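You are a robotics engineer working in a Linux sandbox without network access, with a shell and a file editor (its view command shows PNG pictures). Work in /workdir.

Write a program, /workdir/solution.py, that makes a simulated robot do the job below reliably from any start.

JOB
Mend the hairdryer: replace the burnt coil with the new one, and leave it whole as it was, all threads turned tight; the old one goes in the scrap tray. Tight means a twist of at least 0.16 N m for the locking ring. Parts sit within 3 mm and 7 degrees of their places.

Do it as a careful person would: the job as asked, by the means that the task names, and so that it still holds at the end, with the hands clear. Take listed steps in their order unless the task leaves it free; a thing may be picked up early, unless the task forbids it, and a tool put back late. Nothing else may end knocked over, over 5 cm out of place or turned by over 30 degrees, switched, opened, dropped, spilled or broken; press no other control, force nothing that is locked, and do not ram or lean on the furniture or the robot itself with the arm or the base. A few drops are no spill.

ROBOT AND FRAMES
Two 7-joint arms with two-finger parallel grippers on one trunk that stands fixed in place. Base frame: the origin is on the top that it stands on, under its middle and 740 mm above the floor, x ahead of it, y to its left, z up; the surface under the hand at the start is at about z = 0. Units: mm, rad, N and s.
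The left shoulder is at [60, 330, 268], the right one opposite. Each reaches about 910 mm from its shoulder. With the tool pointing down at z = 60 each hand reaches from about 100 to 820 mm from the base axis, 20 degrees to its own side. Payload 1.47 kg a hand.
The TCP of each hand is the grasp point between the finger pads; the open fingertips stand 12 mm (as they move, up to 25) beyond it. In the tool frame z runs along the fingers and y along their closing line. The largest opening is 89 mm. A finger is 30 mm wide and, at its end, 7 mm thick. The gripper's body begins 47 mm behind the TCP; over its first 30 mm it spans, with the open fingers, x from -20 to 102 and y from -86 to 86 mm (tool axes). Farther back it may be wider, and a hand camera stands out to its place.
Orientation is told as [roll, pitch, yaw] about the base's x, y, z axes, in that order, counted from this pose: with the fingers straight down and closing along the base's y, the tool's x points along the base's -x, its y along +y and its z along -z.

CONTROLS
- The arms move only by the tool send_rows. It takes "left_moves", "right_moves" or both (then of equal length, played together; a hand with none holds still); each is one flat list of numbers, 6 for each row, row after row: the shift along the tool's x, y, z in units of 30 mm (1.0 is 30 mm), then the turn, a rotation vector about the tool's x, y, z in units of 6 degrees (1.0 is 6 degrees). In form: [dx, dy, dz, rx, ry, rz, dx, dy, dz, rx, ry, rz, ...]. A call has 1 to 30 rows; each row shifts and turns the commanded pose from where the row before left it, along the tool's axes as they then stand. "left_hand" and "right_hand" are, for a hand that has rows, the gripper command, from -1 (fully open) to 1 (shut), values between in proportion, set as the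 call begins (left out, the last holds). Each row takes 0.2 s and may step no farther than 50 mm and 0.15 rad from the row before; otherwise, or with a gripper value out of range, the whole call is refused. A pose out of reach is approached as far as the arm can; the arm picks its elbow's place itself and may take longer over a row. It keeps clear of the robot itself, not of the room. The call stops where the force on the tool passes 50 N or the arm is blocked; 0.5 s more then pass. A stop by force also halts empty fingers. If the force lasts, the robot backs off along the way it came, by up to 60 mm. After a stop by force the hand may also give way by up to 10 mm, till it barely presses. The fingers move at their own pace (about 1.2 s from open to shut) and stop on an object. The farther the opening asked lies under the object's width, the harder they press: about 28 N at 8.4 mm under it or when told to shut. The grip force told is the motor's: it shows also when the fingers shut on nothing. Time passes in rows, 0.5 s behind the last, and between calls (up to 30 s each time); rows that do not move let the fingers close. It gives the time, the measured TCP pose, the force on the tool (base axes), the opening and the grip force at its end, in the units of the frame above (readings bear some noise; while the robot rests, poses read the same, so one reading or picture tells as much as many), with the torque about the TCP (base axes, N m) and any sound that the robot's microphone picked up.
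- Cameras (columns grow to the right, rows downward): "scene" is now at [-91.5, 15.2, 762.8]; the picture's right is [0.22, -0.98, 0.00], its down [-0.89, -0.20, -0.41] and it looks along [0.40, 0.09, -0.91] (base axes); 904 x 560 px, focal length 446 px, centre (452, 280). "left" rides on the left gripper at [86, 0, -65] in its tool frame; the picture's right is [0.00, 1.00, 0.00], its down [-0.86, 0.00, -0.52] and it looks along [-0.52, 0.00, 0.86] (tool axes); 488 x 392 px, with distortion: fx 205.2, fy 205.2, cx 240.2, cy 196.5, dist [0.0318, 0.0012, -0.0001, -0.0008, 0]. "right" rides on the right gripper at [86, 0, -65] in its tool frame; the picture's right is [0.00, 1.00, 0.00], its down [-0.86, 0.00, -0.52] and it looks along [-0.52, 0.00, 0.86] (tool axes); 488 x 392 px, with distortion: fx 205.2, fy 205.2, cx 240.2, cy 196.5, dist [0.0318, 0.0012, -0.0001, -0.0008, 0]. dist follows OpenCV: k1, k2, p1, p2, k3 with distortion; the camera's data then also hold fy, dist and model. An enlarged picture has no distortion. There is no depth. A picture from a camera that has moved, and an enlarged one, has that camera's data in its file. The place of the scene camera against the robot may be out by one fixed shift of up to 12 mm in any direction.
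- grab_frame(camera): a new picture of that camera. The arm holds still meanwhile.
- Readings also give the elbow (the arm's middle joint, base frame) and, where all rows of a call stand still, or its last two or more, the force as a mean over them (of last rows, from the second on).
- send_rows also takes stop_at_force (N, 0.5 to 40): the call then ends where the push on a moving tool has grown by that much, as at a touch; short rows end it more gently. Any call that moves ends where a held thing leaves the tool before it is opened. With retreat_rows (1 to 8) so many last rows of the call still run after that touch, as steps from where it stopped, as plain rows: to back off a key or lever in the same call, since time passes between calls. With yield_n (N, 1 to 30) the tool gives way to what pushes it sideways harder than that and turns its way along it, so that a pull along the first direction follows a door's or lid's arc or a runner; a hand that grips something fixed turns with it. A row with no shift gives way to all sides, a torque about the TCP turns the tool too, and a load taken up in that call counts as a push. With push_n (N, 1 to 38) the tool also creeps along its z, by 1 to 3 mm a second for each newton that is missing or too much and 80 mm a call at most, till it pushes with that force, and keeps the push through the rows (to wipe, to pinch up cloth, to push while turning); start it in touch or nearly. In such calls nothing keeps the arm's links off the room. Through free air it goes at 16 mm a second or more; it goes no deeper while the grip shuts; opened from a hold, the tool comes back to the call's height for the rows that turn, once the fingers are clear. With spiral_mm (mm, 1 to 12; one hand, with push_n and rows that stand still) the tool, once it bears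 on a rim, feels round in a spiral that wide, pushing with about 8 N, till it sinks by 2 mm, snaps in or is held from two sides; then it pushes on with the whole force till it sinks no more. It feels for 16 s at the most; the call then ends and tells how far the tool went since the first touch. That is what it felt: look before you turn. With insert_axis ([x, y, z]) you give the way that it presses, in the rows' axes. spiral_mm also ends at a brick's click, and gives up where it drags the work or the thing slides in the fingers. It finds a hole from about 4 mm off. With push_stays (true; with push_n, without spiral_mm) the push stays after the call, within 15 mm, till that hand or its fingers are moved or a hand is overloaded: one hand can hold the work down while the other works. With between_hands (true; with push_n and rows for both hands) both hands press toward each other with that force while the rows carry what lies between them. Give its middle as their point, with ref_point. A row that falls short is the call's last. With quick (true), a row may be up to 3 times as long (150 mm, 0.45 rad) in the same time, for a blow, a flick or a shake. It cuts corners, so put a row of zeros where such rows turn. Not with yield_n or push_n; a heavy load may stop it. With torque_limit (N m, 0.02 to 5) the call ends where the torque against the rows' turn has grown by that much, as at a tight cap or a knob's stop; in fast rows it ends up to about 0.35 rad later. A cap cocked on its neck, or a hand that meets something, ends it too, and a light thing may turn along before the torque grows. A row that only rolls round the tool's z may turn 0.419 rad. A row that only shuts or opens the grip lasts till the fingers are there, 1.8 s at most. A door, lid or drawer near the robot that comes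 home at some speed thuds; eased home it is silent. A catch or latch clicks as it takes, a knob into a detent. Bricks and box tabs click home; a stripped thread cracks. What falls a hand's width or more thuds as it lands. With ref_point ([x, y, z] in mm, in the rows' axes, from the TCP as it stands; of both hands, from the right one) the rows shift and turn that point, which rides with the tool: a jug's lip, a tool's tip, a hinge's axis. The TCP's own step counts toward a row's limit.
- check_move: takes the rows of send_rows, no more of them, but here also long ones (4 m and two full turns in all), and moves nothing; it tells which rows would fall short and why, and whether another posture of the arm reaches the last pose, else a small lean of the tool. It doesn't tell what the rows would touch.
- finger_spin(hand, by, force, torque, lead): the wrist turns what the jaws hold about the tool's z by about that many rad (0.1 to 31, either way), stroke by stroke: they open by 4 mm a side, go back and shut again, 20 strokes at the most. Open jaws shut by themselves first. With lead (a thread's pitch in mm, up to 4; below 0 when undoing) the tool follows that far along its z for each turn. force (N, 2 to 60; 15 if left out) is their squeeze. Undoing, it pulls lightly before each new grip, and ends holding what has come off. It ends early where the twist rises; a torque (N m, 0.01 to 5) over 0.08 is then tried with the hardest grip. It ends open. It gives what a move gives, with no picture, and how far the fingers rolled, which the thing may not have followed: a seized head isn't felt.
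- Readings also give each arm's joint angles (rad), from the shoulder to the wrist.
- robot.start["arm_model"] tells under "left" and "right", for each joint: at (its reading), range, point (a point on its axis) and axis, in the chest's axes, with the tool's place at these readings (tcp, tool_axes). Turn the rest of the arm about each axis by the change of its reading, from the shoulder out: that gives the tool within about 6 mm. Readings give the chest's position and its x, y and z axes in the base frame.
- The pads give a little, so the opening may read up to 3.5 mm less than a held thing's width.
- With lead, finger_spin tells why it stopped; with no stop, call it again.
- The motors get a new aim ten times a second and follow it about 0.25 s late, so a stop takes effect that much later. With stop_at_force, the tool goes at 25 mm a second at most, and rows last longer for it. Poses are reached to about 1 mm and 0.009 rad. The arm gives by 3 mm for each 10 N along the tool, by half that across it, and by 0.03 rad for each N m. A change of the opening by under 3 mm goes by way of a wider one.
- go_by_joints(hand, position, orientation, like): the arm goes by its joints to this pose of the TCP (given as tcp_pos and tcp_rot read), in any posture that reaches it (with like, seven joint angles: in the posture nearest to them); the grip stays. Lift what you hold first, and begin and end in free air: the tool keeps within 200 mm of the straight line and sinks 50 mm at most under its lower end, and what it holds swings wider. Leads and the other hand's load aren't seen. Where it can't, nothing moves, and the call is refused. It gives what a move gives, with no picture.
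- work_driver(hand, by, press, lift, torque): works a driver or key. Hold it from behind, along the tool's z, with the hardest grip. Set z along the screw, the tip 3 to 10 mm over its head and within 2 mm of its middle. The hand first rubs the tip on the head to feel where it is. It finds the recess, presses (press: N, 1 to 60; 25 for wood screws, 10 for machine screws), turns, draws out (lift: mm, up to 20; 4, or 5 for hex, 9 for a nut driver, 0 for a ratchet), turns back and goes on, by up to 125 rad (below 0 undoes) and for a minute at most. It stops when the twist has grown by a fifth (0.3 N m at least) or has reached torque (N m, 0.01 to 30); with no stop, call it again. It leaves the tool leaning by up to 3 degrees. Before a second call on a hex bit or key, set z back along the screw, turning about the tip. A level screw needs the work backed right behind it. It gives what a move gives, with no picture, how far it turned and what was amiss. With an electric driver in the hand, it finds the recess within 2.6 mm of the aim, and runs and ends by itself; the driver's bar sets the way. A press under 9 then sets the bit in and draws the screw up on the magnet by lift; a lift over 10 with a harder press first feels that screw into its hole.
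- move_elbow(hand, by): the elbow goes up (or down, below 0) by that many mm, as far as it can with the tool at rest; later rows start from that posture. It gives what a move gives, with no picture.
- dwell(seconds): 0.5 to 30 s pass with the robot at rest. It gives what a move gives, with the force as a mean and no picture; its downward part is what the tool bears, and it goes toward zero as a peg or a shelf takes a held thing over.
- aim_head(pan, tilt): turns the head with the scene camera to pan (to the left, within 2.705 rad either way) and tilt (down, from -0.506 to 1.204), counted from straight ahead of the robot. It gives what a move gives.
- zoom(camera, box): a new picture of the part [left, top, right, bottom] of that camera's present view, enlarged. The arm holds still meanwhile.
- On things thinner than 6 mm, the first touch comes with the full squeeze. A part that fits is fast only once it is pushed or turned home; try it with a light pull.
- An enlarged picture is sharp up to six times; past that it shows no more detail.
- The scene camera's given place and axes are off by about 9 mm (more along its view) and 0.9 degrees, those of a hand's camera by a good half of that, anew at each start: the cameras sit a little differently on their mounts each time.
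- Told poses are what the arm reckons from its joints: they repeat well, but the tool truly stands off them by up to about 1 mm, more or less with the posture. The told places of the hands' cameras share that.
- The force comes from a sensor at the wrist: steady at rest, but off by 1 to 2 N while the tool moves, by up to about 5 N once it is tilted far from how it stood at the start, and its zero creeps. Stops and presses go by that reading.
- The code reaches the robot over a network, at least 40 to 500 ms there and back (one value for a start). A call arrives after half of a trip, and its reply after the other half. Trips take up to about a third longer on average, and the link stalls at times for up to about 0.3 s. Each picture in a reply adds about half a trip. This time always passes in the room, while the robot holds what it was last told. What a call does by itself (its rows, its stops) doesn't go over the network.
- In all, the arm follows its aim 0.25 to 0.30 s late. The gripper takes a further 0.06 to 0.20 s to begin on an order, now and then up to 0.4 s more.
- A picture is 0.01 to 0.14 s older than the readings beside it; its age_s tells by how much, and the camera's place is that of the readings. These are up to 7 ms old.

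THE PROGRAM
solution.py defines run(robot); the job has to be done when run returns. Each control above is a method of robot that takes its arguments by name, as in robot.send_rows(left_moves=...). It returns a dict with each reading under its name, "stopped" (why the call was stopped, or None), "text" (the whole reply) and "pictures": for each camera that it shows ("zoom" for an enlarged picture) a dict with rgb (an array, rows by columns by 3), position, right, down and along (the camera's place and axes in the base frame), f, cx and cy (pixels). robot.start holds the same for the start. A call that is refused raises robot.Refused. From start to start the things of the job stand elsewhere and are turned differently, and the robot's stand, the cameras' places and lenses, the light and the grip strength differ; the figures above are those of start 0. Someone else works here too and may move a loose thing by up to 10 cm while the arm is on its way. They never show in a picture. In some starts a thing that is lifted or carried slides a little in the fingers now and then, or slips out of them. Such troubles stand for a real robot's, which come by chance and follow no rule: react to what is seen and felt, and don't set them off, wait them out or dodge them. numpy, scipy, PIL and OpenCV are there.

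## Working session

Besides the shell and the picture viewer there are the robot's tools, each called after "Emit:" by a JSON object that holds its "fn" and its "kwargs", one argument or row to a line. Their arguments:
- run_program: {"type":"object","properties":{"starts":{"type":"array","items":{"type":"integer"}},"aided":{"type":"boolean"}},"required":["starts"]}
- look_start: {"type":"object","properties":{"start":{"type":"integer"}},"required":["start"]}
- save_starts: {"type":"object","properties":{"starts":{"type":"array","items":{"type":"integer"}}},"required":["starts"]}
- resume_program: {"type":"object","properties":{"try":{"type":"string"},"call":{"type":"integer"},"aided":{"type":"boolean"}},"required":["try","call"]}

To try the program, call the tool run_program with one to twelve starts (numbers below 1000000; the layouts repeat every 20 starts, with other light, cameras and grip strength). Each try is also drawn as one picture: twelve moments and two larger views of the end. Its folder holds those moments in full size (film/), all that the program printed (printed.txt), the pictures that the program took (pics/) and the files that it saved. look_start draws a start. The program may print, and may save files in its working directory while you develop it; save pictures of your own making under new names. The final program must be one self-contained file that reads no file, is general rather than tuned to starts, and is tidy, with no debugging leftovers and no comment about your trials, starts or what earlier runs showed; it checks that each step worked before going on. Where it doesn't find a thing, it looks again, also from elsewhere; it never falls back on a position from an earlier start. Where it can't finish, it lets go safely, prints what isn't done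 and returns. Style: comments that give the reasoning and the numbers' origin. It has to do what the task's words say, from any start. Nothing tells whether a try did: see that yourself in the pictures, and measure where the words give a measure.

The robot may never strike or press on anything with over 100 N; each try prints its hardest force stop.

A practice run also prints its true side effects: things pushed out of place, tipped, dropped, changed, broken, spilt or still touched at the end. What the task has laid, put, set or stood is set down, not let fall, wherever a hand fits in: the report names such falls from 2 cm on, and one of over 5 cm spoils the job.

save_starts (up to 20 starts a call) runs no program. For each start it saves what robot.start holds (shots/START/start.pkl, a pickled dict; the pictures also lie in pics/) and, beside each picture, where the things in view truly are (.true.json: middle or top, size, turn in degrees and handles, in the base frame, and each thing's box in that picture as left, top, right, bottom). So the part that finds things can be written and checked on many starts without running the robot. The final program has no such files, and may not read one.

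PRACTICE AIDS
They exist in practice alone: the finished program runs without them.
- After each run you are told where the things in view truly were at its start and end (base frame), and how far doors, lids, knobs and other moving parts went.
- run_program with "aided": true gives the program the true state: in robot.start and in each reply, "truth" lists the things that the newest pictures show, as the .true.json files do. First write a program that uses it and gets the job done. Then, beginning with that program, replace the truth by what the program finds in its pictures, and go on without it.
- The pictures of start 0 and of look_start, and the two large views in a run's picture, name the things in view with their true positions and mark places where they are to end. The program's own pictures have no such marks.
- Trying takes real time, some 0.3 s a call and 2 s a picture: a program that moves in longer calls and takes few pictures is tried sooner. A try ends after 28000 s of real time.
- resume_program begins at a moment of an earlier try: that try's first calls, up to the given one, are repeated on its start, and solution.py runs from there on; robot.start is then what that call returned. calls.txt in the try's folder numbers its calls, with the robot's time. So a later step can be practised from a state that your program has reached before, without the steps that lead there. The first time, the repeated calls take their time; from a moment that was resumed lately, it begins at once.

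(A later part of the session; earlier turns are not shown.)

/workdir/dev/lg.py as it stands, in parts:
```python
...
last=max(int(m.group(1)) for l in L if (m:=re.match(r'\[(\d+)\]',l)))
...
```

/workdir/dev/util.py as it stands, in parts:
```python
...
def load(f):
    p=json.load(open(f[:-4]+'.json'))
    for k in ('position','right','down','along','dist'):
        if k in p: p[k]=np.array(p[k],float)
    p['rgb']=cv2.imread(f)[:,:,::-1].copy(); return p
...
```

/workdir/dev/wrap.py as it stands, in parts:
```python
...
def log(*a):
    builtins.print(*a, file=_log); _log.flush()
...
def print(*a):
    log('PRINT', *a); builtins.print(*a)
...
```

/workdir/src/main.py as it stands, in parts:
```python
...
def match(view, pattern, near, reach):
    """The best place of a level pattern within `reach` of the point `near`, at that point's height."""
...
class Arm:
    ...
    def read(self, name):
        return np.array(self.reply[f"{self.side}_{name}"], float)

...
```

```bash
cd /workdir && cat dev/lg.py dev/wrap.py dev/m.py dev/build.sh; for s in 2 0 15; do echo "== $s"; python3 dev/lg.py 22_$s -16 0 ring -T; done
```

```text
import sys,re
# lg.py run_start from to [truth-regex]
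r,st=sys.argv[1].split('_'); L=open(f'/workdir/runs/{int(r):03d}_start{st}/log.txt').read().split('\n')
a,b=int(sys.argv[2]),int(sys.argv[3]); tr=sys.argv[4] if len(sys.argv)>4 else 'xxx'
last=max(int(m.group(1)) for l in L if (m:=re.match(r'\[(\d+)\]',l)))
if a<0: a+=last
if b<=0: b+=last
n=0
for l in L:
    m=re.match(r'\[(\d+)\]',l)
    if m: n=int(m.group(1))
    if not a<=n<=b: continue
    if l.strip().startswith('truth'):
        if re.search(tr,l): print(re.sub(r'\.0\b','',l.strip()).replace('truth','     ~'))
        continue
    if 'check' in l and 'every row' in l: continue
    l=l.replace('the force on the tool changed by as much as was asked; the commanded pose now lies on the row\'s line, as far along as the tool got','FORCE').replace('(left hand)','').replace("'",'').replace('stop_at_force','saf').replace('left_hand','g').replace('camera: ','')
    l=re.sub(r' T \[[^]]*\]','',l) if '-T' not in sys.argv else l
    l=re.sub(r', box: \[[^]]*\]','',l)
    print(re.sub(r' +',' ',l)[:420])


# ---- development wrapper (not part of the final file)
import builtins, traceback, sys, time as _time
np.set_printoptions(precision=2, suppress=True, linewidth=200)
_log = open('log.txt', 'w')
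def log(*a):
    builtins.print(*a, file=_log); _log.flush()
class Spy:
    def __init__(s, r):
        s._r = r; s.start = r.start; s.Refused = r.Refused; s.n = 0
    def __getattr__(s, name):
        f = getattr(s._r, name)
        def call(**kw):
            who = [fr.name for fr in traceback.extract_stack()[:-1] if fr.name not in ('call', 'follow', 'move', 'run', 'mend', '<module>', 'wrapped', '_run', '<lambda>', '_run_code', '_run_module_as_main', 'run_path', '_run_module_code')][-3:]
            try: r = f(**kw)
            except Exception as e:
                log('REFUSED', name, who, e); raise
            s.n += 1
            o = {k: v for k, v in kw.items() if not k.endswith('_moves')}
            if name == 'check_move':
                log(f'[{s.n}] check', '/'.join(who), r['text'][:160].replace('\n', ' | '))
            elif name in ('zoom', 'grab_frame'):
                log(f'[{s.n}] {name}', '/'.join(who), o)
                for t in r.get('truth', []) or []:
                    if t['name'] not in ('leaflet', 'jam pot', 'scrap'): log('        truth', t['name'], t.get('centre'), t.get('size'), 'yaw', t.get('yaw'), 'tilt', t.get('tilt'), t.get('foot_top_z'))
            else:
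                n = len(kw.get('left_moves', kw.get('right_moves', []))) // 6
                ex = [l for l in r['text'].split('\n') if not l.startswith(('left_', 'right_', 'clock', 'chest', 'head', 'stops so', 'left joints', 'right joints', 'stopped in'))]
                log(f"[{s.n}] {'/'.join(who)} n={n}", {k: (round(v, 2) if isinstance(v, float) else v) for k, v in o.items()} or '', f"t={r['clock']}", np.array(r['left_tcp_pos']), np.degrees(r['left_tcp_rot']).round(1), 'F', r['left_wrist_force'], 'T', r['left_ft_torque'], 'gap', r['left_finger_gap'], r['left_grasp_force'], 'STOP ' + str(r['stopped'])[:200] if r['stopped'] else '', ' | '.join(ex)[:600])
            return r
        return call
def _trace(name):
    f = globals()[name]
    def wrapped(*a, **k):
        h = f(*a, **k)
        if traceback.extract_stack()[-2].name not in ('<genexpr>',): log('      ', name, a[1].shade.__name__, f'{h.score:.2f}', h.point, h.angle)
        return h
    globals()[name] = wrapped
_trace('match'); _trace('match_by_size')
def print(*a):
    log('PRINT', *a); builtins.print(*a)
_run = run
def run(robot):
    try: _run(Spy(robot))
    except Exception:
        log(traceback.format_exc()); raise
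import sys,glob,cv2,numpy as np
# m.py cols width run_start:num[,num..] ...   (num<0 counts from the end)
ims=[]; W=int(sys.argv[2]); cols=int(sys.argv[1])
for a in sys.argv[3:]:
    r,ns=a.split(':'); run,st=r.split('_'); d=f'/workdir/runs/{int(run):03d}_start{st}/pics'
    al=sorted(glob.glob(d+'/*.png'))
    for n in ns.split(','):
        fs=al if n=='all' else [al[int(n)]] if int(n)<0 else glob.glob(f'{d}/{int(n):03d}_*.png')
        for f in fs:
            im=cv2.imread(f); im=cv2.resize(im,(W,int(im.shape[0]*W/im.shape[1])),interpolation=cv2.INTER_AREA)
            cv2.putText(im,r+' '+f.split('/')[-1][:-4],(4,16),0,0.5,(0,255,255),1); ims.append(im)
H=max(i.shape[0] for i in ims); ims=[np.pad(i,((0,H-i.shape[0]),(0,0),(0,0))) for i in ims]
while len(ims)%cols: ims.append(ims[0]*0)
cv2.imwrite('/workdir/pics/m.png',np.vstack([np.hstack(ims[k:k+cols]) for k in range(0,len(ims),cols)]))
#!/bin/bash
cd /workdir; cat src/main.py dev/wrap.py "$@" > solution.py; python3 -m py_compile solution.py
== 2
[248] do_up_ring/regrip_ring/set_gap n=1 {g: -0.26} t=453.1 [418.3 251. 82. ] [ 0.2 -52. -70.3] F [0.8, -0.7, 0.8] T [0.14, 0.09, -0.07] gap 61.2 16.1 
[249] do_up_ring n=30 {torque_limit: 0.35} t=459.8 [427.2 248. 81.3] [ 0.3 -52. -145.1] F [1.5, -3.5, 0.3] T [0.06, 0.0, -0.02] gap 61.2 16.8 
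[250] do_up_ring n=6 {torque_limit: 0.35} t=461.7 [428.1 246.5 81.3] [ 0.3 -52. -160. ] F [1.7, -3.3, 0.7] T [0.06, -0.01, -0.01] gap 61.2 16.2 
[251] do_up_ring/regrip_ring/set_gap n=1 {g: -0.64} t=463.0 [427.7 247.3 80.9] [ 0.3 -52. -160.1] F [0.4, -0.6, 0.3] T [0.05, 0.01, -0.07] gap 72.8 0.0 
[252] do_up_ring/regrip_ring n=13 t=466.3 [418.1 251.5 81.4] [ -0.2 -52. -69.8] F [-0.3, -1.0, 0.4] T [0.16, -0.03, 0.05] gap 72.8 0.0 
[253] do_up_ring/regrip_ring/set_gap n=1 {g: -0.26} t=468.1 [418.2 251.7 81.3] [ -0.1 -52. -69.9] F [0.7, -0.6, 0.7] T [0.12, 0.04, -0.04] gap 61.2 16.5 
[254] do_up_ring n=30 {torque_limit: 0.35} t=474.8 [427.8 248.6 80.4] [ -0.1 -51.9 -144.7] F [5.2, -3.0, 0.4] T [0.05, 0.02, 0.11] gap 61.2 16.5 
[255] do_up_ring n=6 {torque_limit: 0.35} t=476.7 [428.6 246.7 80.5] [ -0.4 -51.8 -159.3] F [4.4, -2.9, 0.4] T [0.07, -0.03, 0.27] gap 61.2 16.7 
[256] do_up_ring/regrip_ring/set_gap n=1 {g: -0.64} t=478.4 [428.6 246.7 80.4] [ -0.4 -51.8 -159.2] F [0.3, -0.2, 0.3] T [0.01, 0.01, -0.04] gap 72.8 0.1 
[257] do_up_ring/regrip_ring n=13 t=481.7 [418. 250.9 80.5] [ -0.2 -52. -69.9] F [0.9, -0.4, 0.7] T [0.12, 0.09, -0.08] gap 72.8 0.1 
[258] do_up_ring/regrip_ring/set_gap n=1 {g: -0.26} t=483.6 [418.5 251.3 80.7] [ -0.1 -52. -70. ] F [1.0, -0.1, 0.6] T [0.07, 0.04, -0.03] gap 61.2 15.9 
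[259] do_up_ring n=30 {torque_limit: 0.35} t=485.7 [419.7 251.9 81.1] [ 0. -51.9 -79.4] F [2.7, 0.1, 0.3] T [0.09, 0.04, -0.11] gap 60.4 14.8 STOP stopped in row 5 : the torque grew by the amount asked; the commanded pose is now the measured one 
[260] do_up_ring/leave_ring/set_gap n=1 {g: -0.71} t=487.0 [419.7 251.9 81.1] [ 0. -51.9 -79.4] F [0.6, -0.6, 0.0] T [0.07, 0.03, -0.05] gap 76.0 0.1 
[261] do_up_ring/leave_ring n=6 t=488.9 [423.2 250. 80.6] [ 0.3 -51.9 -115. ] F [0.6, -0.5, 0.3] T [0.08, 0.03, -0.1] gap 76.0 0.0 
[262] do_up_ring/leave_ring n=6 t=490.8 [466.7 344. 160.4] [ 0.2 -52. -115. ] F [0.5, -0.8, 0.6] T [0.13, 0.0, -0.09] gap 76.0 0.0 
[263] do_up_ring/leave_ring n=7 t=492.9 [421.3 243.9 219.5] [ 0.2 0.2 -115.1] F [0.6, -0.6, 0.4] T [0.06, 0.08, -0.01] gap 76.0 0.1 
[264] travel n=11 t=495.8 [369.4 400.2 349.5] [ 0.1 -0.2 -134.9] F [0.1, -1.0, 0.2] T [0.14, 0.02, 0.0] gap 76.0 0.0 
PRINT Done.

== 0
[334] do_up_ring/regrip_ring/set_gap n=1 {g: -0.26} t=560.2 [313.1 286.4 82. ] [ -0.1 -51.8 -70.7] F [-0.1, -0.4, 0.3] T [0.03, -0.02, 0.0] gap 60.5 13.6 
[335] do_up_ring n=30 {torque_limit: 0.35} t=567.9 [321.2 283.3 81.2] [ 0. -51.8 -145.6] F [0.5, 2.9, -1.8] T [0.05, -0.07, -0.05] gap 60.5 13.2 
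[336] do_up_ring n=6 {torque_limit: 0.35} t=570.0 [322.1 281.7 81.2] [ 0. -51.7 -160.6] F [-1.6, 0.8, -2.3] T [0.01, -0.09, 0.01] gap 60.5 13.6 
[337] do_up_ring/regrip_ring/set_gap n=1 {g: -0.64} t=572.5 [322.6 281.5 81.6] [ 0. -51.7 -160.5] F [-0.4, 0.3, 0.2] T [-0.03, -0.07, 0.03] gap 72.8 0.0 
[338] do_up_ring/regrip_ring n=13 t=576.0 [313. 285.8 81.4] [ -0.1 -52. -70.7] F [0.1, -0.4, 0.2] T [0.05, 0.02, -0.02] gap 72.8 0.1 
[339] do_up_ring/regrip_ring/set_gap n=1 {g: -0.26} t=578.1 [313.3 286.3 81.4] [ -0.1 -52. -70.7] F [0.1, -0.4, 0.0] T [0.01, 0.0, -0.01] gap 60.8 13.7 
[340] do_up_ring n=30 {torque_limit: 0.35} t=585.8 [321.2 283.5 80.5] [ 0.2 -51.8 -145.5] F [0.3, 1.7, -0.2] T [-0.04, -0.04, 0.13] gap 60.8 13.8 
[341] do_up_ring n=6 {torque_limit: 0.35} t=587.9 [322. 281.6 80.6] [ 0.1 -51.5 -160.1] F [1.4, 1.7, -3.2] T [0.0, -0.1, 0.32] gap 60.8 13.7 
[342] do_up_ring/regrip_ring/set_gap n=1 {g: -0.64} t=590.7 [321.9 281.2 79.1] [ 0. -52. -160.5] F [-0.1, 0.3, 0.2] T [-0.03, -0.04, 0.01] gap 73.2 0.1 
[343] do_up_ring/regrip_ring n=13 t=594.2 [313.2 286.1 80.7] [ 0. -52.1 -70.8] F [-0.2, -0.6, 0.5] T [0.11, 0.01, 0.01] gap 73.2 0.1 
[344] do_up_ring/regrip_ring/set_gap n=1 {g: -0.26} t=596.3 [313.1 285.9 80.6] [ 0. -52.1 -70.5] F [-0.7, -1.1, 0.8] T [0.07, 0.02, 0.29] gap 60.8 13.3 
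[345] do_up_ring n=30 {torque_limit: 0.35} t=597.8 [313.7 285.6 80.6] [ 0.1 -52.1 -74.9] F [0.4, -0.5, 0.3] T [0.03, 0.05, -0.31] gap 61.2 14.6 STOP stopped in row 4 : the torque grew by the amount asked; the commanded pose is now the measured one 
[346] do_up_ring/leave_ring/set_gap n=1 {g: -0.71} t=599.4 [313.5 286.5 80.6] [ 0. -52.1 -74.4] F [-0.3, 0.0, 0.2] T [0.02, -0.03, 0.02] gap 75.5 0.0 
[347] do_up_ring/leave_ring n=6 t=601.4 [318.8 285.9 80.3] [ -0.5 -52.1 -114.5] F [0.0, 0.0, -0.3] T [-0.04, 0.01, -0.03] gap 75.5 0.0 
[348] do_up_ring/leave_ring n=6 t=603.5 [362.4 378.2 160.5] [ 0. -51.7 -115.3] F [-0.3, -0.3, 0.0] T [0.0, -0.02, 0.0] gap 75.5 0.0 
[349] do_up_ring/leave_ring n=7 t=605.9 [315.4 279.2 219.2] [ 0.3 0. -115.3] F [0.2, 0.2, 0.4] T [-0.04, 0.03, -0.01] gap 75.5 0.0 
[350] travel n=11 t=609.1 [370.2 400.5 349.4] [ 0. -0.1 -134.9] F [-0.1, -0.5, -0.2] T [0.06, -0.02, -0.01] gap 75.5 0.1 
PRINT Done.

== 15
[252] do_up_ring/regrip_ring/set_gap n=1 {g: -0.26} t=560.2 [276.6 109.3 82.7] [ 0.1 -52.1 -69.1] F [-0.4, -0.1, -0.3] T [-0.07, -0.06, 0.02] gap 61.0 16.0 
[253] do_up_ring n=30 {torque_limit: 0.35} t=567.2 [285.2 106.8 82.3] [ 0.4 -52. -144.1] F [-0.6, -0.3, 0.3] T [0.02, -0.05, 0.0] gap 61.0 16.2 
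[254] do_up_ring n=6 {torque_limit: 0.35} t=569.5 [286.1 105.3 82.2] [ 0.4 -52. -159.1] F [2.2, -0.9, 0.4] T [0.01, -0.05, 0.01] gap 61.0 16.6 
[255] do_up_ring/regrip_ring/set_gap n=1 {g: -0.64} t=571.1 [285.8 105.3 82. ] [ 0.4 -52. -159.1] F [-0.2, -0.6, -0.2] T [0.03, -0.02, -0.08] gap 72.5 0.1 
[256] do_up_ring/regrip_ring n=13 t=574.7 [276.7 108.8 81.4] [ 0.3 -52. -69.3] F [-0.3, 0.2, -0.7] T [-0.11, -0.04, 0.01] gap 72.5 0.2 
[257] do_up_ring/regrip_ring/set_gap n=1 {g: -0.26} t=576.8 [276.6 108.7 81.7] [ 0.3 -52.1 -69. ] F [2.2, -1.4, -0.5] T [-0.04, -0.01, 0.0] gap 61.0 16.0 
[258] do_up_ring n=30 {torque_limit: 0.35} t=583.9 [284.9 106.6 81.4] [ 0.4 -52. -144. ] F [2.4, -2.6, 0.4] T [0.02, 0.02, 0.15] gap 61.0 15.9 
[259] do_up_ring n=6 {torque_limit: 0.35} t=586.1 [285.7 105.2 81.2] [ 0.4 -52. -158.4] F [1.8, -3.6, 0.7] T [0.09, 0.0, 0.39] gap 61.0 16.4 
[260] do_up_ring/regrip_ring/set_gap n=1 {g: -0.64} t=587.7 [284.4 105.4 81. ] [ 0.4 -52. -159.4] F [-0.5, -0.7, -0.2] T [0.04, -0.04, -0.08] gap 72.9 0.1 
[261] do_up_ring/regrip_ring n=13 t=591.3 [276.1 109.4 80.5] [ -0.1 -51.8 -68.7] F [-0.1, -0.2, -0.1] T [-0.02, 0.01, 0.0] gap 72.9 0.0 
[262] do_up_ring/regrip_ring/set_gap n=1 {g: -0.26} t=593.4 [276.4 109.4 80.8] [ -0.1 -51.9 -68.7] F [0.1, -0.2, -0.1] T [-0.06, 0.0, 0.01] gap 61.0 16.1 
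[263] do_up_ring n=30 {torque_limit: 0.35} t=594.8 [276.8 108.5 80.8] [ 0. -51.9 -69.5] F [1.1, -2.0, -0.4] T [-0.01, -0.03, -0.21] gap 61.4 16.7 STOP stopped in row 2 : the torque grew by the amount asked; the commanded pose is now the measured one 
[264] do_up_ring/leave_ring/set_gap n=1 {g: -0.71} t=596.4 [276.9 109.3 81. ] [ 0. -51.9 -69. ] F [-0.1, -0.4, -0.4] T [-0.03, -0.01, 0.02] gap 75.5 0.1 
[265] do_up_ring/leave_ring n=7 t=598.8 [281.3 110.2 80.4] [ 0.2 -52.4 -113.7] F [-0.4, -0.7, -0.1] T [0.01, -0.03, -0.01] gap 75.5 0.1 
[266] do_up_ring/leave_ring n=6 t=601.0 [322.8 203.1 161.1] [ 0.1 -51.8 -113.5] F [-0.2, -0.4, -0.2] T [-0.01, 0.0, -0.02] gap 75.5 0.1 
[267] do_up_ring/leave_ring n=7 t=603.4 [280.5 102.4 218.8] [ -0.3 0.1 -113.4] F [-0.1, -0.5, -0.1] T [0.07, -0.01, -0.02] gap 75.5 0.0 
[268] travel n=16 t=607.6 [371. 400.3 350.1] [ 0.4 -0.2 -135.2] F [0.1, 0.0, 0.4] T [0.01, 0.01, -0.01] gap 75.5 0.1 
PRINT Done.
```

```bash
cd /workdir && python3 dev/lg.py 22_10 0 60 ; cat runs/022_start10/printed.txt; ls runs/022_start10
```

```text
[1] survey/stand_aside n=1 t=0.8 [359.5 542.3 389.5] [0. 0. 0.] F [-0.3, -0.2, 0.3] gap 88.8 0.1 
[2] survey/stand_aside n=9 t=3.2 [359.7 542.2 389.4] [0. 0. 0.] F [-0.4, -0.2, 0.0] gap 88.8 0.1 
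[3] survey/stand_aside n=1 t=4.1 [359.6 542.2 389.5] [0. 0. 0.] F [-0.5, -0.1, 0.3] gap 88.8 0.1 
[4] survey/stand_aside n=18 t=8.3 [370. 399.5 349.3] [ 0.1 -0.1 -135.3] F [-0.2, -0.1, 0.2] gap 88.8 0.1 
[5] grab_frame survey/picture {scene}
[6] zoom survey/find_dryer/zoom {scene}
 match_by_size grille_shade 0.84 [274.02 181.29 122.76] 0
[7] zoom survey/find_new_coil/zoom {scene}
 match star_shade 0.10 [271.6 464.62 54. ] 0
[8] zoom survey/find_new_coil/zoom {scene}
 match star_shade 0.74 [166.15 216.75 54. ] 52
[9] survey/calibrate/travel n=28 t=15.8 [256.4 172.6 292.3] [ 0.1 0. 41.6] F [-0.2, -0.1, 0.5] gap 88.8 0.1 
[10] zoom survey/calibrate/zoom {left}
 match_by_size grille_shade 0.87 [283.52 178.03 147.88] 0
[11] survey/calibrate/travel n=5 t=17.8 [282.9 177.8 199.6] [ 0.1 0. 41.7] F [-0.2, 0.1, 0.5] gap 88.8 0.0 
[12] zoom survey/calibrate/zoom {left}
 match_by_size grille_shade 0.87 [283.09 177.5 146.87] 0
[13] survey/calibrate/travel n=24 t=23.6 [283. 177.8 198.5] [ -0.1 0.1 -138.7] F [-0.1, -0.1, 0.2] gap 88.8 0.1 
[14] zoom survey/calibrate/zoom {left}
 match_by_size grille_shade 0.85 [274.55 168.96 147.45] 0
 match leaflet_shade 0.84 [429.54 157.07 0. ] 324
[15] check undo_ring/take_ring_stance/can_follow left hand would fall short: row 5 (row 5: the arm would meet the robots body; short by 1.0 mm and 0.122 rad; another posture of the arm reaches the last pose)
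[17] undo_ring/take_ring_stance/set_gap n=1 {g: -0.71} t=25.6 [283.4 176.9 198.7] [ 0. 0.1 -138.9] F [0.0, -0.1, 0.5] gap 76.1 0.0 
[18] undo_ring/take_ring_stance/travel n=3 t=26.8 [279.4 173. 199.6] [ 0. 0.2 -117.5] F [0.1, -0.2, 0.1] gap 76.1 0.1 
[19] undo_ring/take_ring_stance n=7 t=28.9 [329.3 270.6 160.7] [ 0.4 -52.2 -118. ] F [-0.1, 0.2, 0.3] gap 76.1 0.1 
[20] undo_ring/take_ring_stance n=3 t=30.1 [296.4 206.9 105. ] [ 0.2 -52.2 -117.9] F [-0.2, 0.7, 0.7] gap 76.1 0.1 
[21] undo_ring/take_ring_stance n=8 {saf: 10} t=32.3 [282.2 179.4 80.3] [ -0.1 -51.9 -117.4] F [0.2, 0.4, -0.1] gap 76.1 0.0 
[22] undo_ring/regrip_ring n=6 t=34.1 [285.6 175.5 80.2] [ 0.2 -52.2 -154.9] F [-0.2, 0.1, 0.3] gap 76.1 0.1 
[23] undo_ring/regrip_ring/set_gap n=1 {g: -0.26} t=35.9 [285.6 175.8 80.2] [ 0. -52.3 -154.8] F [0.1, 0.4, 0.7] gap 61.2 16.5 
[24] undo_ring n=11 t=38.7 [278.2 179.9 80.8] [ 0. -51.9 -83.3] F [1.0, 0.0, 0.8] gap 61.2 16.5 left hand out of reach, approached as far as the arm can: row 11 (row 11: the arm would meet the robots body; short by 0.0 mm and 0.052 rad)
PRINT Not done: the ring does not turn: out of reach.

Not done: the ring does not turn: out of reach.
calls.txt
film
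film.png
log.txt
pics
printed.txt
solution.py
```

```bash
cd /workdir && python3 dev/lg.py 22_0 5 5 . ; python3 - <<'E'
import re,glob
for d in sorted(glob.glob('runs/022_*')):
    L=open(d+'/log.txt').read().split('\n')
    first={};last={}
    for l in L:
        m=re.match(r'\s+truth (.*?) (\[.*?\]) (\[.*?\]) yaw (\S+) tilt (\S+)',l)
        if m: first.setdefault(m[1],m[4]); last[m[1]]=m[4]
    print(d,{k[:12]:(first[k],last[k]) for k in first})
E
python3 -c "
import json
for t in json.load(open('shots/0/pics/'+__import__('os').listdir('shots/0/pics')[0].split('_')[0]+'_scene.true.json')): print(t)
" | cut -c1-400
```

```text
[5] grab_frame survey/picture {scene}
     ~ coil [162, 265, 27] [41, 41, 54] yaw -152 tilt 0 [0, 54]
     ~ rear shell [315, 279, 114] [54, 54, 78] yaw -135 tilt 0 [75, 153]
     ~ locking ring [315, 279, 74] [62, 62, 17] yaw -135 tilt 0 [65, 82]
runs/022_start0 {'coil': ('-152.0', '-157.0'), 'rear shell': ('-135.0', '-134.0'), 'locking ring': ('-135.0', '-126.0'), 'scrap tray': ('53.0', '53.0'), 'heat shield': ('-135.0', '-135.0'), 'fan motor': ('-135.0', '-135.0'), 'fan wheel': ('-135.0', '-135.0'), 'burnt coil': ('-135.0', '163.0')}
runs/022_start10 {'coil': ('111.0', '111.0'), 'rear shell': ('-135.0', '-135.0'), 'locking ring': ('-135.0', '-135.0'), 'scrap tray': ('-135.0', '-135.0')}
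runs/022_start11 {'coil': ('-141.0', '-120.0'), 'rear shell': ('-135.0', '-135.0'), 'locking ring': ('-135.0', '-36.0'), 'scrap tray': ('152.0', '152.0'), 'heat shield': ('-135.0', '-136.0'), 'fan motor': ('-135.0', '-140.0'), 'fan wheel': ('-135.0', '-140.0'), 'burnt coil': ('-135.0', '177.0')}
runs/022_start12 {'coil': ('129.0', '-172.0'), 'rear shell': ('-135.0', '-134.0'), 'locking ring': ('-135.0', '-134.0'), 'scrap tray': ('-135.0', '-135.0'), 'heat shield': ('-135.0', '-135.0'), 'fan motor': ('-135.0', '-135.0'), 'fan wheel': ('-135.0', '-135.0'), 'burnt coil': ('-135.0', '166.0')}
runs/022_start13 {'coil': ('-101.0', '-101.0'), 'rear shell': ('-135.0', '-135.0'), 'locking ring': ('-135.0', '-135.0'), 'scrap tray': ('-135.0', '-135.0')}
runs/022_start14 {'coil': ('-53.0', '-53.0'), 'rear shell': ('-135.0', '-135.0'), 'locking ring': ('-135.0', '-135.0'), 'scrap tray': ('-135.0', '-135.0')}
runs/022_start15 {'coil': ('174.0', '154.0'), 'rear shell': ('-135.0', '-135.0'), 'locking ring': ('-135.0', '-97.0'), 'scrap tray': ('135.0', '135.0'), 'heat shield': ('-135.0', '-134.0'), 'fan motor': ('-135.0', '-134.0'), 'fan wheel': ('-135.0', '-133.0'), 'burnt coil': ('-135.0', '-174.0')}
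runs/022_start2 {'coil': ('-88.0', '-81.0'), 'rear shell': ('-135.0', '-134.0'), 'locking ring': ('-135.0', '-45.0'), 'scrap tray': ('150.0', '150.0'), 'heat shield': ('-135.0', '-149.0'), 'fan motor': ('-135.0', '-150.0'), 'fan wheel': ('-135.0', '-150.0'), 'burnt coil': ('-135.0', '-174.0')}
runs/022_start4 {'coil': ('3.0', '11.0'), 'rear shell': ('-135.0', '-134.0'), 'locking ring': ('-135.0', '-132.0'), 'scrap tray': ('-144.0', '-144.0'), 'heat shield': ('-135.0', '-134.0'), 'fan motor': ('-135.0', '-130.0'), 'fan wheel': ('-135.0', '-131.0'), 'burnt coil': ('-135.0', '176.0')}
runs/022_start5 {'coil': ('132.0', '-162.0'), 'rear shell': ('-135.0', '-134.0'), 'locking ring': ('-135.0', '-43.0'), 'scrap tray': ('-135.0', '-135.0'), 'heat shield': ('-135.0', '-45.0'), 'fan motor': ('-135.0', '-45.0'), 'fan wheel': ('-135.0', '-45.0'), 'burnt coil': ('-135.0', '172.0')}
runs/022_start8 {'coil': ('-122.0', '-80.0'), 'rear shell': ('-135.0', '-135.0'), 'locking ring': ('-135.0', '-48.0'), 'scrap tray': ('-135.0', '-135.0'), 'heat shield': ('-135.0', '-135.0'), 'fan motor': ('-135.0', '-135.0'), 'fan wheel': ('-135.0', '-135.0'), 'burnt coil': ('-135.0', '167.0')}
runs/022_start9 {'coil': ('11.0', '34.0'), 'rear shell': ('-135.0', '-135.0'), 'locking ring': ('-135.0', '-132.0'), 'scrap tray': ('-135.0', '-135.0'), 'heat shield': ('-135.0', '-134.0'), 'fan motor': ('-135.0', '-134.0'), 'fan wheel': ('-135.0', '-134.0'), 'burnt coil': ('-135.0', '172.0')}
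time_s
things
```

```bash
cd /workdir && grep -n "PRINT" runs/022_start0/log.txt; python3 dev/lg.py 22_0 150 215 'new|coil' | grep -n -B14 -A22 "PRINT" | cut -c1-260
```

```text
323:PRINT the new coil slipped from the fingers
672:PRINT Done.
22-[171] check choose_grip/can_go/can_follow left hand would fall short: row 17, 18 (row 17: the arm would meet the robots body; short by 22.0 mm and 0.0 rad; no clear posture reaches the last pose from h
23-[172] check choose_grip/can_go/can_follow left hand would fall short: row 15, 16, 17, 18, 19, 20 (row 15: the arm would meet the robots body; short by 23.0 mm and 0.0 rad; no clear posture reaches the 
24-[174] line_up/look_at/travel n=12 t=286.6 [167. 244.3 94.3] [ 0.2 -30.3 102.3] F [0.0, 0.1, 0.1] gap 56.8 0.0 
25-[175] zoom line_up/look_at/zoom {left}
26-     ~ coil [162, 265, 27] [41, 41, 54] yaw -152 tilt 0 [0, 54]
27-     ~ burnt coil [152, 30, 31] [41, 41, 54] yaw 163 tilt 0 [4, 58]
28- match star_shade 0.61 [162.24 264.8 54. ] 28
29-[176] transfer/pick n=1 t=288.2 [165.1 249. 88.1] [ 0.2 -30.1 102.3] F [-0.1, 0.0, 0.1] gap 56.8 0.1 
30-[177] transfer/pick n=7 {saf: 5} t=290.5 [162.1 263.6 60.6] [ -0.3 -29.7 102.6] F [-0.4, -0.3, 0.3] gap 56.8 0.0 
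31-[178] transfer/pick/set_gap n=1 {g: 0.51} t=292.6 [162.1 263.4 60.7] [ -0.3 -29.6 102.6] F [-0.2, 0.1, 0.6] gap 32.5 25.6 
32-[179] transfer/pick n=4 {saf: 12} t=294.4 [162.5 264.1 79.6] [ 0.2 -30. 102.3] F [-0.3, -0.1, -0.2] gap 32.5 25.5 
33-[180] grab_frame transfer/pick/picture {left}
34-     ~ coil [161, 266, 46] [41, 41, 54] yaw -152 tilt 1 [19, 73]
35-[182] pick/put/travel n=13 t=297.7 [245.8 211.5 143.2] [ 0.2 -30. 89.2] F [-0.3, -0.2, 0.0] gap 22.0 0.2 STOP stopped in row 8 : the held thing left the tool; the commanded pose is now the measured one 
36:PRINT the new coil slipped from the fingers
37-[183] grab_frame transfer/picture {left}
38-     ~ coil [153, 254, 27] [41, 41, 54] yaw -127 tilt 0 [0, 54]
39-[184] grab_frame transfer/picture {scene}
40-     ~ coil [153, 254, 27] [41, 41, 54] yaw -127 tilt 0 [0, 54]
41-     ~ burnt coil [152, 30, 31] [41, 41, 54] yaw 163 tilt 0 [4, 58]
42-[185] transfer/set_gap n=1 {g: -0.28} t=300.4 [245.4 211.6 142.9] [ 0.3 -30. 89.2] F [-0.2, -0.2, 0.0] gap 56.8 0.1 
43-[186] transfer n=2 t=301.8 [244.6 211.8 193.1] [ 0.2 -29.9 89.2] F [-0.2, 0.0, 0.2] gap 56.8 0.2 
44-[187] transfer/pick/set_gap n=1 {g: -0.28} t=302.9 [244.8 211.8 192.8] [ 0.3 -30. 89.2] F [-0.3, -0.1, 0.0] gap 56.8 0.1 
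45-[189] line_up/look_at/travel n=9 t=306.0 [246. 211.6 193.5] [ 0.1 -0.1 147.8] F [0.0, -0.2, -0.2] gap 56.8 0.0 
46-[190] zoom line_up/look_at/zoom {left}
47-     ~ coil [153, 254, 27] [41, 41, 54] yaw -127 tilt 0 [0, 54]
48-     ~ burnt coil [152, 30, 31] [41, 41, 54] yaw 163 tilt 0 [4, 58]
49- match star_shade 0.69 [155.12 252.66 54. ] 52
50-[191] check choose_grip/can_go/can_follow left hand would fall short: row 6, 7, 8, 9 (row 6: the arm would meet the robots body; short by 18.0 mm and 0.0 rad; no clear posture reaches the last pose fro
51-[192] check choose_grip/can_go/can_follow left hand would fall short: row 6, 7, 8, 9 (row 6: the arm would meet the robots body; short by 17.0 mm and 0.0 rad; no clear posture reaches the last pose fro
52-[193] check choose_grip/can_go/can_follow left hand would fall short: row 6, 7, 8, 9 (row 6: the arm would meet the robots body; short by 20.0 mm and 0.0 rad; no clear posture reaches the last pose fro
53-[194] check choose_grip/can_go/can_follow left hand would fall short: row 8, 9, 10, 11 (row 8: the arm would meet the robots body; short by 14.0 mm and 0.0 rad; no clear posture reaches the last pose f
54-[195] check choose_grip/can_go/can_follow left hand would fall short: row 7, 8, 9, 10 (row 7: the arm would meet the robots body; short by 20.0 mm and 0.0 rad; another posture of the arm reaches the la
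55-[196] check choose_grip/can_go/can_follow left hand would fall short: row 11, 12, 13 (row 11: joint 2, 4 at its end (1 is at the shoulder); short by 13.0 mm and 0.0 rad; another posture of the arm reach
56-[197] check choose_grip/can_go/can_follow left hand would fall short: row 10, 11, 12 (row 10: joint 2, 4 at its end (1 is at the shoulder); short by 13.0 mm and 0.0 rad; another posture of the arm reach
57-[198] check choose_grip/can_go/can_follow left hand would fall short: row 11, 12, 13, 14, 15 (row 11: the arm would meet the robots body; short by 18.0 mm and 0.0 rad; no clear posture reaches the last
58-[199] check choose_grip/can_go/can_follow left hand would fall short: row 15, 16, 18, 19, 20, 21, 22 (row 15: the arm would meet the robots body; short by 3.0 mm and 0.052 rad; no clear posture reaches
```

```bash
cd /workdir && grep -n "star_shade" runs/022_start4/log.txt | head -20; ls runs/022_start4/pics | tr '\n' ' ' | sed 's/[0-9]*_[a-z]*.json//g; s/[0-9]*_[a-z]*.true.json//g' | cut -c1-1500; python3 -c "
import json,glob
f=sorted(glob.glob('shots/0/pics/*scene*.true.json'))[0]
for t in json.load(open(f))['things']: print(t)
" | cut -c1-500
```

```text
18:       match star_shade 0.13 [406.88 482.83  54.  ] 4
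23:       match star_shade 0.79 [248.   198.64  54.  ] 4
208:       match star_shade 0.64 [349.93 173.17  99.  ] 44
251:       match star_shade 0.80 [154.41 -97.86  58.  ] 56
264:       match star_shade 0.77 [246.6 192.8  54. ] 4
273:       match star_shade 0.59 [246.7 192.4  54. ] 4
308:       match star_shade 0.62 [350.91 172.11  99.  ] 12
 000_left.png  000_right.png  000_scene.png  006_scene.png  007_zoom.png  008_zoom.png  009_zoom.png  012_zoom.png  014_zoom.png  017_zoom.png  097_zoom.png  103_left.png  107_left.png  112_zoom.png  117_zoom.png  128_left.png  131_left.png  137_zoom.png  141_zoom.png  147_left.png  150_left.png  153_left.png  159_zoom.png  163_zoom.png  166_zoom.png  172_left.png  175_left.png  181_zoom.png  185_zoom.png  188_zoom.png  195_left.png  198_left.png  204_zoom.png  208_zoom.png  211_zoom.png  216_left.png  220_left.png  226_zoom.png 
{'name': 'coil', 'centre': [162.0, 265.0, 27.0], 'size': [41.0, 41.0, 54.0], 'yaw': -152.0, 'tilt': 0, 'foot_top_z': [0.0, 54.0], 'box': [337, 283, 364, 313]}
{'name': 'rear shell', 'centre': [315.0, 279.0, 114.0], 'size': [54.0, 54.0, 78.0], 'yaw': -135.0, 'tilt': 0, 'foot_top_z': [75.0, 153.0], 'box': [339, 171, 376, 219]}
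{'name': 'locking ring', 'centre': [315.0, 279.0, 74.0], 'size': [62.0, 62.0, 17.0], 'yaw': -135.0, 'tilt': 0, 'foot_top_z': [65.0, 82.0], 'box': [345, 197, 381, 227]}
{'name': 'scrap', 'top': [150.0, 32.0, 4.0], 'size': [124.0, 104.0], 'yaw': 53.0}
{'name': 'leaflet', 'centre': [438.0, -40.0, 133.0], 'size': [420.0, 193.0, 265.0], 'yaw': -127.0, 'tilt': 0, 'foot_top_z': [0.0, 265.0], 'box': [436, 65, 713, 313]}
{'name': 'jam pot', 'centre': [350.0, 583.0, 18.0], 'size': [43.0, 43.0, 35.0], 'yaw': -149.0, 'tilt': 0, 'foot_top_z': [0.0, 35.0], 'box': [215, 169, 244, 196]}
{'name': 'scrap tray', 'centre': [150.0, 32.0, 15.0], 'size': [130.0, 110.0, 30.0], 'yaw': 53.0, 'tilt': 0, 'foot_top_z': [0.0, 30.0], 'box': [430, 287, 524, 375]}
```

```bash
cd /workdir && python3 dev/m.py 4 440 22_4:141,185,188,204,147,195,211,226
```

```text
(no output)
```

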